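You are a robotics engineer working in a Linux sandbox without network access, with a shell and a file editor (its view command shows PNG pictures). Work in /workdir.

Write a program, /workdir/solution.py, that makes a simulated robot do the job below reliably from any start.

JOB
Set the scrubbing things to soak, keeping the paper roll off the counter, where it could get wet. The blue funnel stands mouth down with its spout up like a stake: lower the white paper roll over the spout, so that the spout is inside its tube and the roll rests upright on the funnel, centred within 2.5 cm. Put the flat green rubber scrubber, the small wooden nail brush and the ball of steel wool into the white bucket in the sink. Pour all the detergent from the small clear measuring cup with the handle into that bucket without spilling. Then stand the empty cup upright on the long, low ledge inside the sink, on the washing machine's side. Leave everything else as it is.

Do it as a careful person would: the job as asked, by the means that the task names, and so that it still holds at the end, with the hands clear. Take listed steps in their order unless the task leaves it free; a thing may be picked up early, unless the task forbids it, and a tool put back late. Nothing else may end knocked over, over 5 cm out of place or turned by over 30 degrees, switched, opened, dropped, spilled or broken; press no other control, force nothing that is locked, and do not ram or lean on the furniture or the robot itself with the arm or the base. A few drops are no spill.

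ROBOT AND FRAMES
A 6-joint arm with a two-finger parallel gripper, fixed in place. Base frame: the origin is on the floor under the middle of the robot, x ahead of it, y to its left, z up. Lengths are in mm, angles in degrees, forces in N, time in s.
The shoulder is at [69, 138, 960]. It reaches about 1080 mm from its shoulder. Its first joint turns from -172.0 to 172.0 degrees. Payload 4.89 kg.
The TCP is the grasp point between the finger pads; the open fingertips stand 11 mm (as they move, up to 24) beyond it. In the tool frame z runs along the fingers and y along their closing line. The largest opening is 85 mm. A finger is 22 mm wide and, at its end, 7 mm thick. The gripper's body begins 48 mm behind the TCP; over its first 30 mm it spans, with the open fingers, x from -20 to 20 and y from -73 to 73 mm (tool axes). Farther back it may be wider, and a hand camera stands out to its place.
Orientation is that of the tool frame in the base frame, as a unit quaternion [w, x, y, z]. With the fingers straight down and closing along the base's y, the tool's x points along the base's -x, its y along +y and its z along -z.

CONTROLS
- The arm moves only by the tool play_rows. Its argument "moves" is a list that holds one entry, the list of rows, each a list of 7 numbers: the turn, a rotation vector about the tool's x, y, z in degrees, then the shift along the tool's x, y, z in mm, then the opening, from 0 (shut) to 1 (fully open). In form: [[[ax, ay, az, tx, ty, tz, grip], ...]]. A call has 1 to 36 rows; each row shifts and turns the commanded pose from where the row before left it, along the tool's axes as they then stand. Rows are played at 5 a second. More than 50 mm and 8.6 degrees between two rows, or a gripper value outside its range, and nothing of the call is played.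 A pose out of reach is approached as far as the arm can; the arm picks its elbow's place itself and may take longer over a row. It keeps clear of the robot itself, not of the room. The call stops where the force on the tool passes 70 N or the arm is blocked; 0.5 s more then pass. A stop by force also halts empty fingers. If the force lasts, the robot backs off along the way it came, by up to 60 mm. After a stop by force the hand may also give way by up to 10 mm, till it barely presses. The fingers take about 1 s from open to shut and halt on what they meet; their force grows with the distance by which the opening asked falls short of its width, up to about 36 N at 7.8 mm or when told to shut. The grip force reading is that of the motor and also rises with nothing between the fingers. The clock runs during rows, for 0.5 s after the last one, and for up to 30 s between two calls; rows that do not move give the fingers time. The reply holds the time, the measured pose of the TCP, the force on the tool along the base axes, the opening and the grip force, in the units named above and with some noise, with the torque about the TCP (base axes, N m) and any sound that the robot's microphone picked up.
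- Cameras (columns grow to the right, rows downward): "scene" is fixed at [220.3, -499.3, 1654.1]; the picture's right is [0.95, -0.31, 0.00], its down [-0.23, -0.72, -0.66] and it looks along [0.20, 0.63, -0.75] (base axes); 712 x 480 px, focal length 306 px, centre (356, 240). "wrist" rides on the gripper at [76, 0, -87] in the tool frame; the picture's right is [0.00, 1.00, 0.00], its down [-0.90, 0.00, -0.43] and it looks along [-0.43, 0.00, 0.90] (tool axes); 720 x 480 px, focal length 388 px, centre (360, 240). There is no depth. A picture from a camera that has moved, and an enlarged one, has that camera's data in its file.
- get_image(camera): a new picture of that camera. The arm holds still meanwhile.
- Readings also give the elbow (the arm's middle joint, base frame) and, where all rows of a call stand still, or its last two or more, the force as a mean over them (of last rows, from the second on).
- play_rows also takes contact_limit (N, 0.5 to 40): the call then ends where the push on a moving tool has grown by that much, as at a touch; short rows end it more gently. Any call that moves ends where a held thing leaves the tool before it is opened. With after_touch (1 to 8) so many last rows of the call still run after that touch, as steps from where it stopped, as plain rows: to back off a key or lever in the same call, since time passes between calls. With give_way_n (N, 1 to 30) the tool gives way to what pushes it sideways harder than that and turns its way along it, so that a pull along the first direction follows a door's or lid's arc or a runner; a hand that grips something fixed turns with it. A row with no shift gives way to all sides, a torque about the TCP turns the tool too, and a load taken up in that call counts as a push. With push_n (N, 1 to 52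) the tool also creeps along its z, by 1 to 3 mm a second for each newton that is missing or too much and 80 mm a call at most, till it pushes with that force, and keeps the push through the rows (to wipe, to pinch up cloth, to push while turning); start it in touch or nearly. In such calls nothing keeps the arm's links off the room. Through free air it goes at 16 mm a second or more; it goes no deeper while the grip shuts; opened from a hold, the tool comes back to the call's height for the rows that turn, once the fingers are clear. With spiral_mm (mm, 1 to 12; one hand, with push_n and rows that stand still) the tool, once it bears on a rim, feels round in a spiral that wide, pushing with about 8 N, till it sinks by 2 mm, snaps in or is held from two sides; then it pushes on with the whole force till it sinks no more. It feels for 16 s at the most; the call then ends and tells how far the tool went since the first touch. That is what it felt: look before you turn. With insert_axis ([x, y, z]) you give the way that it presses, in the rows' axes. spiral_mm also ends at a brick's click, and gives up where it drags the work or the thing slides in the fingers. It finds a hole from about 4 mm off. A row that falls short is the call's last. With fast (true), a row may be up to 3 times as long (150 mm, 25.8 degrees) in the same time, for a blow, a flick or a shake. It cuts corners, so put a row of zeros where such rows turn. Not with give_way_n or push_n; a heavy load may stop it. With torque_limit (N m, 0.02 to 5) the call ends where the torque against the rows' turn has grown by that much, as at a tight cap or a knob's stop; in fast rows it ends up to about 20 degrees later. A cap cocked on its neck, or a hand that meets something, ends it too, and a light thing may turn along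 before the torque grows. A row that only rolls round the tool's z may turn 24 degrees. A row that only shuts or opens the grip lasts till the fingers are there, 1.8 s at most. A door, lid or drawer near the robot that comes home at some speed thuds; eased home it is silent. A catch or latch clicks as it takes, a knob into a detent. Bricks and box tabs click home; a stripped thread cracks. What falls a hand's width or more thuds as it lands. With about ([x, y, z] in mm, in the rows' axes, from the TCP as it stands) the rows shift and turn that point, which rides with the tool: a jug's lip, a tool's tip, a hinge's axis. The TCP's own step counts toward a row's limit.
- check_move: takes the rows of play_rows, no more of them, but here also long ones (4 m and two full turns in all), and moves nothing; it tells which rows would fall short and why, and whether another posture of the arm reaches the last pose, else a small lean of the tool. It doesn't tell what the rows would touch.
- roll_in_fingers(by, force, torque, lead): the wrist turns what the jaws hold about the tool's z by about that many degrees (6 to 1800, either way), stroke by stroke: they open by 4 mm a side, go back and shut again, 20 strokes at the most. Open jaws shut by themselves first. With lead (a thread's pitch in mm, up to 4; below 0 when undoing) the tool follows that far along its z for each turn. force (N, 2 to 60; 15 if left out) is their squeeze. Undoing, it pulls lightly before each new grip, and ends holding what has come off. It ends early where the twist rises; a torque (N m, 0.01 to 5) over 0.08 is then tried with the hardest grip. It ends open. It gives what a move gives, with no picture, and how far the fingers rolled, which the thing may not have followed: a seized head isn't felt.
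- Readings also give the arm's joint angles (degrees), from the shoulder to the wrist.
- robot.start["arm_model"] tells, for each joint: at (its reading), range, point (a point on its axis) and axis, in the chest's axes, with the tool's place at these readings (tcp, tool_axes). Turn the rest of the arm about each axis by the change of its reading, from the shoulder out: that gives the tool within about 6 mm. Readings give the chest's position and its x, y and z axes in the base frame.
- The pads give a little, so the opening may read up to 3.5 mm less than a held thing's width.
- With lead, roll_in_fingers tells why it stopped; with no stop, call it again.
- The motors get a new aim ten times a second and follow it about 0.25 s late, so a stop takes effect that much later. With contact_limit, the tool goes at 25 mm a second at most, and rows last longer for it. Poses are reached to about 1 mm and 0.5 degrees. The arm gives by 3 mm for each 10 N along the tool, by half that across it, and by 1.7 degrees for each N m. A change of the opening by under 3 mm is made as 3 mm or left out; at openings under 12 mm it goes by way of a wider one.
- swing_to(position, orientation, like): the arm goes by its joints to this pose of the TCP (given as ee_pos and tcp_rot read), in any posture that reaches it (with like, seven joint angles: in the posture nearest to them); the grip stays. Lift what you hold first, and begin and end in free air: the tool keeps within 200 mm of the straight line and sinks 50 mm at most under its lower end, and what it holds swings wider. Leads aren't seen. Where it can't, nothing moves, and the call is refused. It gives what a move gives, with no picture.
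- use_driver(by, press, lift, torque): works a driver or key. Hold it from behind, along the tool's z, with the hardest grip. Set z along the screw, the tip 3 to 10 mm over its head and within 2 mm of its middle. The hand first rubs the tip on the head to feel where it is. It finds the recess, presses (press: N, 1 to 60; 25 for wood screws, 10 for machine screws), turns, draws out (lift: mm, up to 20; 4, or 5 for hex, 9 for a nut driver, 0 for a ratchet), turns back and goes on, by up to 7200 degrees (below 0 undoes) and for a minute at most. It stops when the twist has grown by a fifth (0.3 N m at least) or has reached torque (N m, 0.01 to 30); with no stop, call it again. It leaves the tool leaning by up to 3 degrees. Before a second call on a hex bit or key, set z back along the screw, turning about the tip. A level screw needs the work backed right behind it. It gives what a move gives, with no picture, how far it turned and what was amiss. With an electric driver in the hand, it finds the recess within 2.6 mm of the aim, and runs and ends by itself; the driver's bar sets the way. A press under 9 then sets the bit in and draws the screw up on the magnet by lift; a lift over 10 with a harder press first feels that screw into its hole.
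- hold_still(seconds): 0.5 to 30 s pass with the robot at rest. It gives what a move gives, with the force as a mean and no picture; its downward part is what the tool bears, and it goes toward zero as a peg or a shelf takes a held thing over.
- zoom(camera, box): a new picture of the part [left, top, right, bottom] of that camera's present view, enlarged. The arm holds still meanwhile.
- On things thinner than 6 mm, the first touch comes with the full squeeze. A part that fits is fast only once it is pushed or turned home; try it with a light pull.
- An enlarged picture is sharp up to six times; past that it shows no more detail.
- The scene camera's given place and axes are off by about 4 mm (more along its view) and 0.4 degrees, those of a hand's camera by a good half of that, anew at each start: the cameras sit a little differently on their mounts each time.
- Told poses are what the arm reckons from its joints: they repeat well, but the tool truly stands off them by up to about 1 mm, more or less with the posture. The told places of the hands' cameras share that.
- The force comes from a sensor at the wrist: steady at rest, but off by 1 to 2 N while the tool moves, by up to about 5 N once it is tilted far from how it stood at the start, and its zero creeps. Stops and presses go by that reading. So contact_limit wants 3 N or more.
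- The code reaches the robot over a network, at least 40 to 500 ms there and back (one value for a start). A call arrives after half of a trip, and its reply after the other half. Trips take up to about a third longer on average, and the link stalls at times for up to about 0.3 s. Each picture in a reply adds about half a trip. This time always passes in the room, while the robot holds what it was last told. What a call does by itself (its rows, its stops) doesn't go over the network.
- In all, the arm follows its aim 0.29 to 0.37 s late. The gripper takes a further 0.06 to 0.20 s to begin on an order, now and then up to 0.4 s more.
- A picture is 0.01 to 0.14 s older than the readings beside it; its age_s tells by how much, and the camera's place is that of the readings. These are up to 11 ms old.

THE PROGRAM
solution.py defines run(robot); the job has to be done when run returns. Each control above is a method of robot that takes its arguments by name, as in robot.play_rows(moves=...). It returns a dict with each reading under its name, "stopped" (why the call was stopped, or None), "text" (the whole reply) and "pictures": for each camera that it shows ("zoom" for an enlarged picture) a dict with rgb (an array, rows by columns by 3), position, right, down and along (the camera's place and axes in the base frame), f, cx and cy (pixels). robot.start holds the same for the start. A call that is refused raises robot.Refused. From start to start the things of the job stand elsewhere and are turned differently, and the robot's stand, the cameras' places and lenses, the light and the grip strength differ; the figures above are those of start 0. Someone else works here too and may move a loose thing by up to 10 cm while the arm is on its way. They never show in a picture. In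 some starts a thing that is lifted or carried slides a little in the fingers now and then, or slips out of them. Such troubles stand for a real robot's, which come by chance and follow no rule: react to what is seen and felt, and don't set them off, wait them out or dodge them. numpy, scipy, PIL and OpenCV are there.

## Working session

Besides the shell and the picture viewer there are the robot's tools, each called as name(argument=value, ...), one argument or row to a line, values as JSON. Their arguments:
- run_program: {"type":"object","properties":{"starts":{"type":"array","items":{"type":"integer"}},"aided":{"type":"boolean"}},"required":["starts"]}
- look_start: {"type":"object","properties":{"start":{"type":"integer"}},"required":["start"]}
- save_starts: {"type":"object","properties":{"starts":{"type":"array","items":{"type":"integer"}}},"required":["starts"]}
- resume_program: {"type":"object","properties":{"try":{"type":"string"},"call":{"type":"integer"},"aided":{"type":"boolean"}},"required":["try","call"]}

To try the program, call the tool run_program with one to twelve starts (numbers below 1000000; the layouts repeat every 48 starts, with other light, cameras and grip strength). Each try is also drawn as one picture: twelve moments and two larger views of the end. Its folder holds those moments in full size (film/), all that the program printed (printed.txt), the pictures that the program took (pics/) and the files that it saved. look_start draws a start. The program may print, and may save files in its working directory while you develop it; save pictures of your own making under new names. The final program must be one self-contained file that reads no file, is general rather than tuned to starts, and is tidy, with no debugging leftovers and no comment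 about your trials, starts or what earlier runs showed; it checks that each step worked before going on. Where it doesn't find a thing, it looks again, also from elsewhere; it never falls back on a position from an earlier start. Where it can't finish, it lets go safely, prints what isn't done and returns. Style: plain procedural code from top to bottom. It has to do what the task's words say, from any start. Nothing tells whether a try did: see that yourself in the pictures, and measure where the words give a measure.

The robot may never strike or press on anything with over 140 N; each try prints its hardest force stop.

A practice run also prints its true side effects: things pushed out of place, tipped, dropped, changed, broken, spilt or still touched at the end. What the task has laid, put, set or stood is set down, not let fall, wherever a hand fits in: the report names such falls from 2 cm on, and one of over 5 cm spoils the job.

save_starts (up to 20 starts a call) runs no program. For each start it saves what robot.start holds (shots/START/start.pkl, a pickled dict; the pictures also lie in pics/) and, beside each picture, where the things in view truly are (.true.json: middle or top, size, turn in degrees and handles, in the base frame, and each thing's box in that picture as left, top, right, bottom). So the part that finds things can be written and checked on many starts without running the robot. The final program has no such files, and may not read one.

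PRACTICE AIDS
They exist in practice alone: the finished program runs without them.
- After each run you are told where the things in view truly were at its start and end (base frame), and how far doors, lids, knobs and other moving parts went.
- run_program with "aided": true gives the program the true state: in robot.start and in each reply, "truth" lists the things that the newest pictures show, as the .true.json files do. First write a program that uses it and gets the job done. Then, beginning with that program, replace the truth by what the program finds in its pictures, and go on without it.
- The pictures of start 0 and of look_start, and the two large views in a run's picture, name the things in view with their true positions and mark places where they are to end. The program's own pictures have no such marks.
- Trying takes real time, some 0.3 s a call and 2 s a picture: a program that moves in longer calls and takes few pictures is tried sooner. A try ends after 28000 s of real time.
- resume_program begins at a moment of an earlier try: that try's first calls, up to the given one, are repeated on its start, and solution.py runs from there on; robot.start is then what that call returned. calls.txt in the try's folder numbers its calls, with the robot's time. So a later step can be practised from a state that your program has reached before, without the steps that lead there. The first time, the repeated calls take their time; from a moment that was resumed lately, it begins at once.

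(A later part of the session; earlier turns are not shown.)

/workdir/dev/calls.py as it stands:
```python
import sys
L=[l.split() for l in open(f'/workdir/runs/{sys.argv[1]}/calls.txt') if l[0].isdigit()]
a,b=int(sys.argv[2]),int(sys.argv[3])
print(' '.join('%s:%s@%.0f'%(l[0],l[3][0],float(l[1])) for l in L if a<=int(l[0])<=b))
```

View /workdir/tmp/m.png

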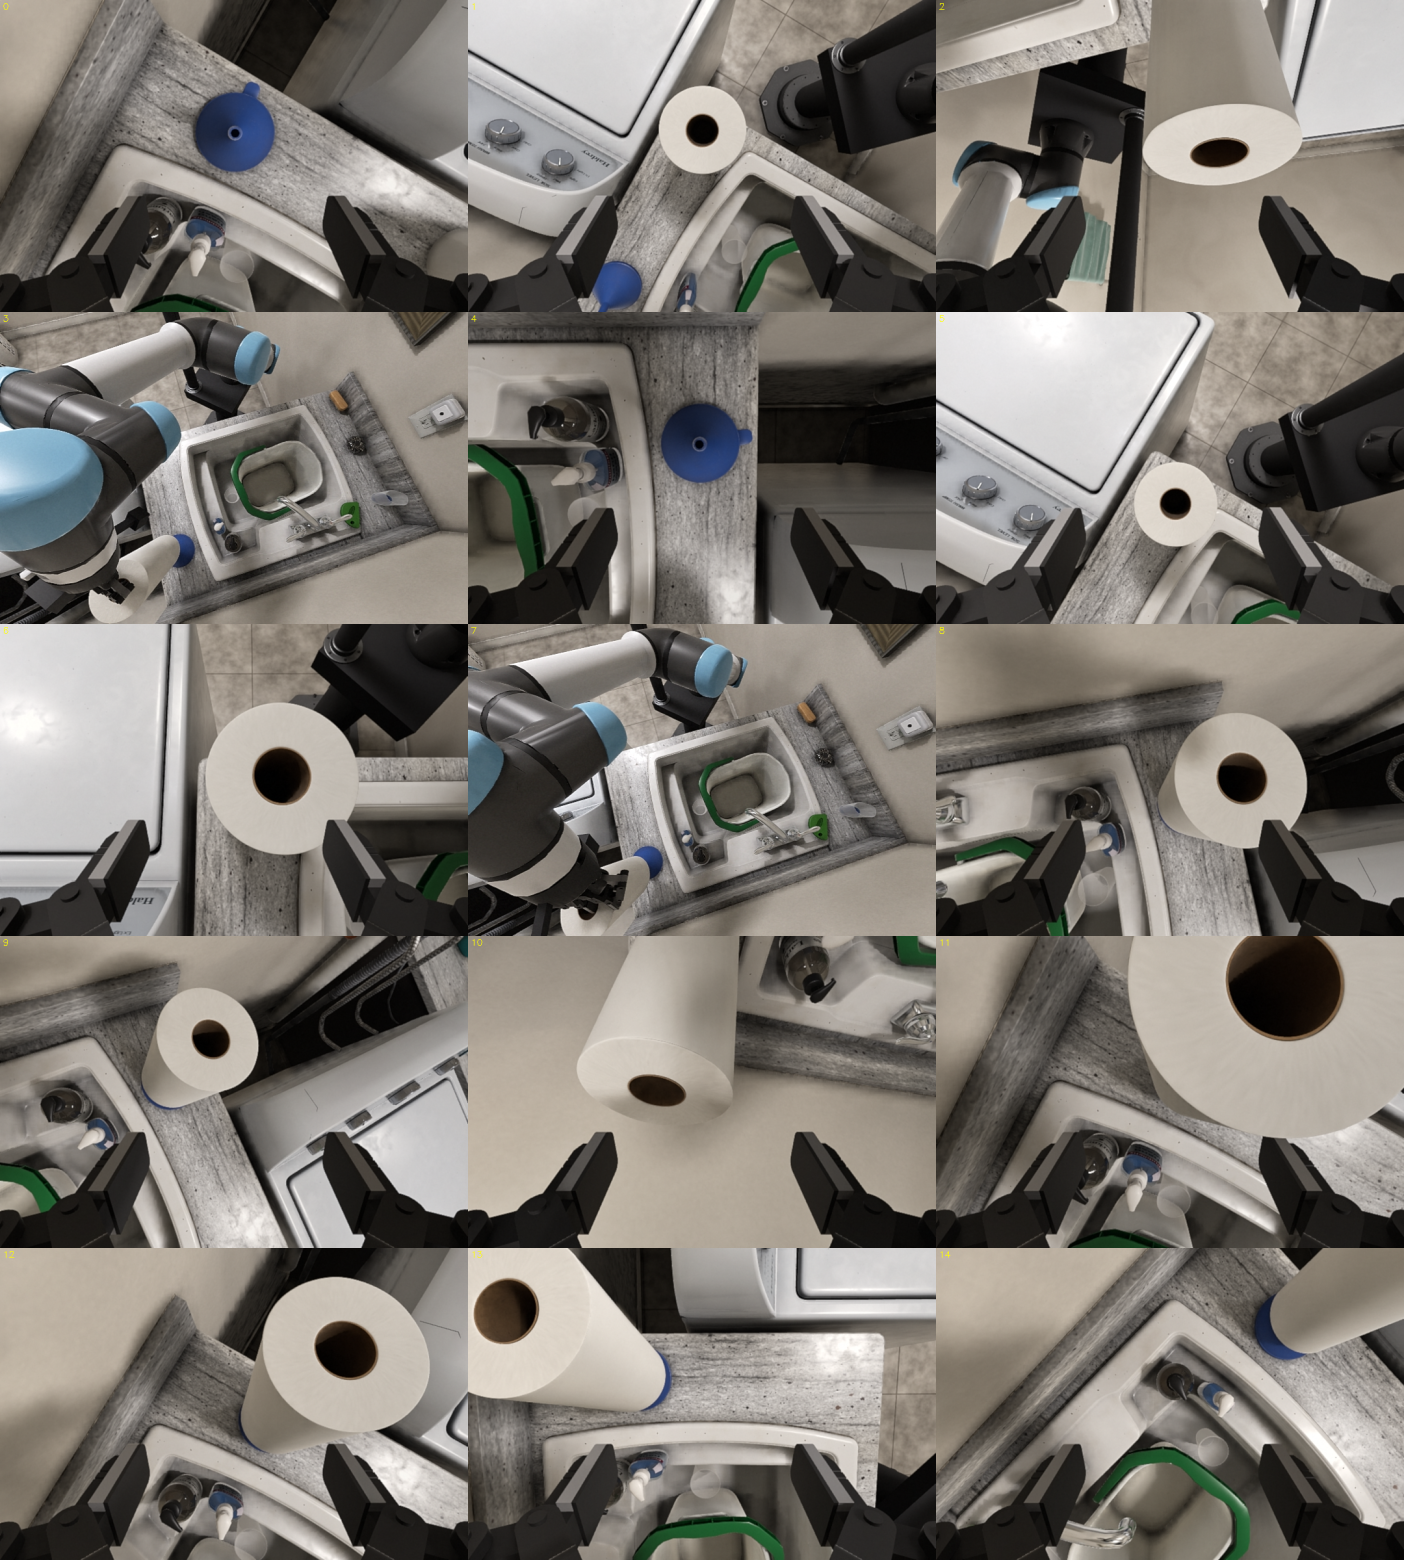

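```bash
cd /workdir/dev; python3 calls.py 031_start15 10 40; python3 calls.py 031_start9 10 70; cd ..; cp solution.py tmp/full_031.py; cat > solution.py <<'E'
import numpy as np
from scipy.spatial.transform import Rotation
def run(robot):
    r=robot.hold_still(seconds=3)
    w,x,y,z=r["tcp_rot"]; R=Rotation.from_quat([x,y,z,w]).as_matrix()
    print(r["ee_pos"],R.T.round(2).tolist(),r["gripper_width"],r["force"],r["wrist_torque"])
    for c in ("wrist","scene"):
        t=robot.get_image(camera=c)["truth"]; t=t["things"] if isinstance(t,dict) else t
        for k in t:
            if k["name"] in ("kitchen roll","funnel") and c=="scene": print(k)
E
```

```text
10:g@31 11:c@31 12:p@36 13:g@36 14:c@37 15:p@41 16:g@41 17:c@42 18:p@47 19:g@47 20:p@49 21:p@51 22:p@55 23:p@56 24:p@60 25:c@60 26:p@67 27:g@67 28:p@70 29:h@71 30:p@73 31:p@75 32:c@75 33:p@82 34:p@84 35:p@89 36:h@90 37:p@92 38:p@94 39:p@96 40:c@96
10:g@29 11:c@30 12:p@34 13:g@34 14:c@36 15:p@42 16:p@47 17:g@48 18:c@48 19:p@55 20:g@56 21:p@58 22:p@60 23:p@63 24:p@66 25:p@68 26:h@69 27:p@70 28:p@73 29:p@75 30:c@76 31:p@82 32:g@82 33:c@83 34:p@89 35:p@95 36:g@95 37:c@96 38:p@103 39:g@103 40:p@105 41:p@107 42:p@111 43:p@113 44:p@116 45:c@116 46:p@122 47:g@122 48:p@125 49:h@126 50:p@128 51:p@130 52:c@131 53:p@136 54:p@138 55:p@144 56:h@145 57:p@147 58:p@149 59:p@151 60:c@151 61:p@157 62:g@157 63:c@158 64:p@164 65:p@170 66:g@170 67:c@172 68:p@178 69:g@178 70:p@180
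```

resume_program(
  try="031_start30",
  call=29,
  aided=true,
)

```text
start 30: the program ran to its end; ended at 71 s after 3 calls; force stops 0; side effects: kitchen roll is still touched; picture: runs/032_start30/film.png
truly, at the start (base frame, mm): kitchen roll middle [-1.0, -579.0, 1029.0], turned 149.0 degrees; funnel middle [283.0, -871.0, 976.0], turned -126.0 degrees; silicone scrubber middle [798.0, -453.0, 935.0], turned -135.0 degrees; bucket middle [499.0, -424.0, 751.0], turned -129.0 degrees; nail brush middle [582.0, -19.0, 931.0], turned -36.0 degrees; steel scourer middle [718.0, -173.0, 931.0], turned 150.0 degrees; measuring cup middle [883.0, -341.0, 957.0], turned 9.0 degrees; sink ledge top [242.0, -607.0, 828.0], turned -135.0 degrees; swivel spout middle [603.0, -549.0, 1019.0], turned to 35.5 degrees (shut -35.0, open 60.0); bucket handle middle [413.0, -530.0, 886.0], turned to -0.0 degrees (shut 0.0, open 164.0)
truly, at the end (base frame, mm): kitchen roll middle [282.0, -858.0, 1169.0], turned -64.0 degrees; funnel middle [283.0, -871.0, 976.0], turned -126.0 degrees; silicone scrubber middle [798.0, -453.0, 935.0], turned -135.0 degrees; bucket middle [499.0, -424.0, 751.0], turned -129.0 degrees; nail brush middle [582.0, -19.0, 931.0], turned -36.0 degrees; steel scourer middle [718.0, -173.0, 931.0], turned 150.0 degrees; measuring cup middle [883.0, -341.0, 957.0], turned 9.0 degrees; sink ledge top [242.0, -607.0, 828.0], turned -135.0 degrees; hand soap pump middle [378.0, -718.0, 976.0], slid to -0.0 (shut 0.0, open 9.0); castile soap pump middle [451.0, -746.0, 980.0], slid to -0.0 (shut 0.0, open 9.0)
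truly, parts that move: swivel spout turns from -35 (shut) to 60 (open) degrees: 35.5 at the start, 35.5 to 35.5 on the way, 35.5 at the end; bucket handle turns from 0 (shut) to 164 (open) degrees: -0 at the start, -0 to -0 on the way, -0 at the end; hand soap pump slides from 0 (shut) to 9 (open) mm: -0 at the start, -0 to -0 on the way, -0 at the end; castile soap pump slides from 0 (shut) to 9 (open) mm: -0 at the start, -0 to -0 on the way, -0 at the end; cold tap handle turns from 0 (shut) to 80 (open) degrees: 0 at the start, 0 to 0 on the way, 0 at the end; hot tap handle turns from 0 (shut) to 80 (open) degrees: 0 at the start, 0 to 0 on the way, 0 at the end; outlet test button slides from 0 (shut) to 2 (open) mm: -0 at the start, -0 to -0 on the way, -0 at the end; soil level dial turns from 0 (shut) to 114 (open) degrees: 76 at the start, 76 to 76 on the way, 76 at the end
[254.7, -855.0, 1301.3] [[0.07, 0.81, -0.58], [1.0, -0.09, -0.0], [-0.05, -0.58, -0.82]] 30.8 [1.0, 2.3, -0.1] [-0.14, 0.18, -0.07]
{'name': 'kitchen roll', 'centre': [282.0, -858.0, 1169.0], 'size': [112.0, 112.0, 230.0], 'yaw': -64.0, 'tilt': 6, 'foot_top_z': [1046.0, 1291.0]}
{'name': 'funnel', 'centre': [283.0, -871.0, 976.0], 'size': [135.0, 115.0, 125.0], 'yaw': -126.0, 'tilt': 0, 'foot_top_z': [914.0, 1039.0]}
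```

```bash
cd /workdir; cat > solution.py <<'E'
import numpy as np, pickle
def run(robot):
    r=robot.hold_still(seconds=1)
    w=robot.get_image(camera="wrist"); t=w["truth"]; t=t["things"] if isinstance(t,dict) else t
    k=[k for k in t if k["name"]=="kitchen roll"]; print(k,r["gripper_width"])
    pickle.dump((r,w["pictures"]["wrist"],k),open("held.pkl","wb"))
E
```

```text
(no output)
```

resume_program(
  try="031_start30",
  call=29,
  aided=true,
)

```text
start 30: the program ran to its end; ended at 69 s after 2 calls; force stops 0; side effects: kitchen roll is still touched; picture: runs/033_start30/film.png
truly, at the start (base frame, mm): kitchen roll middle [-1.0, -579.0, 1029.0], turned 149.0 degrees; funnel middle [283.0, -871.0, 976.0], turned -126.0 degrees; silicone scrubber middle [798.0, -453.0, 935.0], turned -135.0 degrees; bucket middle [499.0, -424.0, 751.0], turned -129.0 degrees; nail brush middle [582.0, -19.0, 931.0], turned -36.0 degrees; steel scourer middle [718.0, -173.0, 931.0], turned 150.0 degrees; measuring cup middle [883.0, -341.0, 957.0], turned 9.0 degrees; sink ledge top [242.0, -607.0, 828.0], turned -135.0 degrees; swivel spout middle [603.0, -549.0, 1019.0], turned to 35.5 degrees (shut -35.0, open 60.0); bucket handle middle [413.0, -530.0, 886.0], turned to -0.0 degrees (shut 0.0, open 164.0)
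truly, at the end (base frame, mm): kitchen roll middle [282.0, -858.0, 1169.0], turned -64.0 degrees; funnel middle [283.0, -871.0, 976.0], turned -126.0 degrees; silicone scrubber middle [798.0, -453.0, 935.0], turned -135.0 degrees; bucket middle [499.0, -424.0, 751.0], turned -129.0 degrees; nail brush middle [582.0, -19.0, 931.0], turned -36.0 degrees; steel scourer middle [718.0, -173.0, 931.0], turned 150.0 degrees; measuring cup middle [883.0, -341.0, 957.0], turned 9.0 degrees; sink ledge top [242.0, -607.0, 828.0], turned -135.0 degrees; hand soap pump middle [378.0, -718.0, 976.0], slid to -0.0 (shut 0.0, open 9.0); castile soap pump middle [451.0, -746.0, 980.0], slid to -0.0 (shut 0.0, open 9.0)
truly, parts that move: swivel spout turns from -35 (shut) to 60 (open) degrees: 35.5 at the start, 35.5 to 35.5 on the way, 35.5 at the end; bucket handle turns from 0 (shut) to 164 (open) degrees: -0 at the start, -0 to -0 on the way, -0 at the end; hand soap pump slides from 0 (shut) to 9 (open) mm: -0 at the start, -0 to -0 on the way, -0 at the end; castile soap pump slides from 0 (shut) to 9 (open) mm: -0 at the start, -0 to -0 on the way, -0 at the end
[{'name': 'kitchen roll', 'centre': [282.0, -858.0, 1169.0], 'size': [112.0, 112.0, 230.0], 'yaw': -64.0, 'tilt': 6, 'foot_top_z': [1046.0, 1291.0]}] 30.8
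```

resume_program(
  try="031_start30",
  call=60,
  aided=true,
)

```text
start 30: the program ran to its end; ended at 139 s after 2 calls; force stops 0; side effects: kitchen roll is still touched; picture: runs/034_start30/film.png
truly, at the start (base frame, mm): kitchen roll middle [-1.0, -579.0, 1029.0], turned 149.0 degrees; funnel middle [283.0, -871.0, 976.0], turned -126.0 degrees; silicone scrubber middle [798.0, -453.0, 935.0], turned -135.0 degrees; bucket middle [499.0, -424.0, 751.0], turned -129.0 degrees; nail brush middle [582.0, -19.0, 931.0], turned -36.0 degrees; steel scourer middle [718.0, -173.0, 931.0], turned 150.0 degrees; measuring cup middle [883.0, -341.0, 957.0], turned 9.0 degrees; sink ledge top [242.0, -607.0, 828.0], turned -135.0 degrees; swivel spout middle [603.0, -549.0, 1019.0], turned to 35.5 degrees (shut -35.0, open 60.0); bucket handle middle [413.0, -530.0, 886.0], turned to -0.0 degrees (shut 0.0, open 164.0)
truly, at the end (base frame, mm): kitchen roll middle [302.0, -859.0, 1170.0], turned -36.0 degrees; funnel middle [283.0, -871.0, 976.0], turned -126.0 degrees; silicone scrubber middle [798.0, -453.0, 935.0], turned -135.0 degrees; bucket middle [499.0, -424.0, 751.0], turned -129.0 degrees; nail brush middle [582.0, -19.0, 931.0], turned -36.0 degrees; steel scourer middle [718.0, -173.0, 931.0], turned 150.0 degrees; measuring cup middle [883.0, -341.0, 957.0], turned 9.0 degrees; sink ledge top [242.0, -607.0, 828.0], turned -135.0 degrees; hand soap pump middle [378.0, -718.0, 976.0], slid to -0.0 (shut 0.0, open 9.0); castile soap pump middle [451.0, -746.0, 980.0], slid to -0.0 (shut 0.0, open 9.0); soil level dial middle [-16.0, -838.0, 1024.0], turned to 76.0 degrees (shut 0.0, open 114.0); hand soap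 bottle middle [376.0, -721.0, 894.0], turned -131.0 degrees
truly, parts that move: swivel spout turns from -35 (shut) to 60 (open) degrees: 35.5 at the start, 35.5 to 35.5 on the way, 35.5 at the end; bucket handle turns from 0 (shut) to 164 (open) degrees: -0 at the start, -0 to -0 on the way, -0 at the end; hand soap pump slides from 0 (shut) to 9 (open) mm: -0 at the start, -0 to -0 on the way, -0 at the end; castile soap pump slides from 0 (shut) to 9 (open) mm: -0 at the start, -0 to -0 on the way, -0 at the end; soil level dial turns from 0 (shut) to 114 (open) degrees: 76 at the start, 76 to 76 on the way, 76 at the end
[{'name': 'kitchen roll', 'centre': [302.0, -859.0, 1170.0], 'size': [112.0, 112.0, 230.0], 'yaw': -36.0, 'tilt': 9, 'foot_top_z': [1044.0, 1296.0]}] 29.2
```

resume_program(
  try="031_start15",
  call=27,
  aided=true,
)

```text
start 15: the program ran to its end; ended at 70 s after 2 calls; force stops 0; side effects: kitchen roll is still touched; picture: runs/035_start15/film.png
truly, at the start (base frame, mm): kitchen roll middle [687.0, -4.0, 1029.0], turned -141.0 degrees; funnel middle [961.0, 288.0, 976.0], turned -169.0 degrees; silicone scrubber middle [488.0, 763.0, 935.0], turned -45.0 degrees; bucket middle [469.0, 454.0, 751.0], turned -39.0 degrees; nail brush middle [79.0, 481.0, 931.0], turned 13.0 degrees; steel scourer middle [234.0, 699.0, 931.0], turned -101.0 degrees; measuring cup middle [342.0, 782.0, 957.0], turned -40.0 degrees; sink ledge top [642.0, 207.0, 828.0], turned -45.0 degrees; night light middle [200.0, 738.0, 1216.0], turned 45.0 degrees
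truly, at the end (base frame, mm): kitchen roll middle [962.0, 309.0, 1169.0], turned -29.0 degrees; funnel middle [961.0, 288.0, 976.0], turned -169.0 degrees; bucket middle [469.0, 454.0, 751.0], turned -39.0 degrees; nail brush middle [79.0, 481.0, 931.0], turned 13.0 degrees; castile soap pump middle [791.0, 406.0, 980.0], slid to -0.0 (shut 0.0, open 9.0); hand soap pump middle [763.0, 333.0, 976.0], slid to -0.0 (shut 0.0, open 9.0)
truly, parts that move: hand soap pump slides from 0 (shut) to 9 (open) mm: -0 at the start, -0 to -0 on the way, -0 at the end; castile soap pump slides from 0 (shut) to 9 (open) mm: -0 at the start, -0 to -0 on the way, -0 at the end; swivel spout turns from -35 (shut) to 60 (open) degrees: 35.5 at the start, 35.5 to 35.5 on the way, 35.5 at the end; cold tap handle turns from 0 (shut) to 80 (open) degrees: 0 at the start, 0 to 0 on the way, 0 at the end; bucket handle turns from 0 (shut) to 164 (open) degrees: -0 at the start, -0 to -0 on the way, -0 at the end; hot tap handle turns from 0 (shut) to 80 (open) degrees: 0 at the start, 0 to 0 on the way, 0 at the end; soil level dial turns from 0 (shut) to 114 (open) degrees: 76 at the start, 76 to 76 on the way, 76 at the end; wash temperature dial turns from 0 (shut) to 114 (open) degrees: 76 at the start, 76 to 76 on the way, 76 at the end
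[{'name': 'kitchen roll', 'centre': [962.0, 309.0, 1169.0], 'size': [112.0, 112.0, 230.0], 'yaw': -29.0, 'tilt': 11, 'foot_top_z': [1042.0, 1296.0]}] 27.9
```

resume_program(
  try="031_start9",
  call=47,
  aided=true,
)

```text
start 9: the program ran to its end; ended at 124 s after 2 calls; force stops 0; side effects: kitchen roll is still touched; picture: runs/036_start9/film.png
truly, at the start (base frame, mm): kitchen roll middle [47.0, -682.0, 1029.0], turned -50.0 degrees; funnel middle [189.0, -865.0, 976.0], turned -44.0 degrees; silicone scrubber middle [834.0, -559.0, 935.0], turned -135.0 degrees; bucket middle [504.0, -532.0, 751.0], turned -129.0 degrees; nail brush middle [590.0, -121.0, 931.0], turned 46.0 degrees; steel scourer middle [642.0, -191.0, 931.0], turned -58.0 degrees; measuring cup middle [853.0, -442.0, 957.0], turned -88.0 degrees; sink ledge top [277.0, -713.0, 828.0], turned -135.0 degrees
truly, at the end (base frame, mm): kitchen roll middle [188.0, -860.0, 1177.0], turned 27.0 degrees; funnel middle [189.0, -865.0, 976.0], turned -44.0 degrees; silicone scrubber middle [834.0, -559.0, 935.0], turned -135.0 degrees; bucket middle [504.0, -532.0, 751.0], turned -129.0 degrees; nail brush middle [590.0, -121.0, 931.0], turned 46.0 degrees; steel scourer middle [642.0, -191.0, 931.0], turned -58.0 degrees; measuring cup middle [853.0, -442.0, 957.0], turned -88.0 degrees; sink ledge top [277.0, -713.0, 828.0], turned -135.0 degrees; hand soap pump middle [381.0, -826.0, 976.0], slid to -0.0 (shut 0.0, open 9.0); castile soap pump middle [455.0, -855.0, 980.0], slid to -0.0 (shut 0.0, open 9.0)
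truly, parts that move: hand soap pump slides from 0 (shut) to 9 (open) mm: -0 at the start, -0 to -0 on the way, -0 at the end; swivel spout turns from -35 (shut) to 60 (open) degrees: 35.5 at the start, 35.5 to 35.5 on the way, 35.5 at the end; cold tap handle turns from 0 (shut) to 80 (open) degrees: 0 at the start, 0 to 0 on the way, 0 at the end; bucket handle turns from 0 (shut) to 164 (open) degrees: -0 at the start, -0 to -0 on the way, -0 at the end; hot tap handle turns from 0 (shut) to 80 (open) degrees: 0 at the start, 0 to 0 on the way, 0 at the end; castile soap pump slides from 0 (shut) to 9 (open) mm: -0 at the start, -0 to -0 on the way, -0 at the end
[{'name': 'kitchen roll', 'centre': [188.0, -860.0, 1177.0], 'size': [112.0, 112.0, 230.0], 'yaw': 27.0, 'tilt': 4, 'foot_top_z': [1057.0, 1297.0]}] 31.2
```

```bash
cd /workdir; ls; ls src dev; wc -l src/*; cat dev/mk.sh; ls runs | tail -12
```

```text
__pycache__
dev
pics
runs
shots
solution.py
src
start0
tmp
dev:
avg.py
base.py
calib.py
calib2.py
calls.py
ed.py
mk.sh
mont.py
off.py
pics.py
t1.py
t10.py
t11.py
t12.py
t13.py
t14.py
t15.py
t16.py
t17.py
t18.py
t19.py
t2.py
t20.py
t21.py
t22.py
t23.py
t24.py
t3.py
t4.py
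t5.py
t6.py
t7.py
t8.py
t9.py
tab.py
views.py
vis.py
x_aided.py
x_probe.py
x_survey.py
x_t.py

src:
05_log.py
10_head.py
20_arm.py
30_room.py
40_move.py
50_see.py
60_find.py
70_handle.py
80_steps.py
    6 src/05_log.py
   98 src/10_head.py
   82 src/20_arm.py
  107 src/30_room.py
  188 src/40_move.py
  228 src/50_see.py
  210 src/60_find.py
  216 src/70_handle.py
  206 src/80_steps.py
 1341 total
#!/bin/bash
# build solution.py from the parts, with an optional test ending
cd /workdir; cat src/[0-9]*.py $1 > solution.py; python3 -m py_compile solution.py && wc -l solution.py
030_start2
031_start12
031_start15
031_start27
031_start30
031_start59
031_start9
032_start30
033_start30
034_start30
035_start15
036_start9
```

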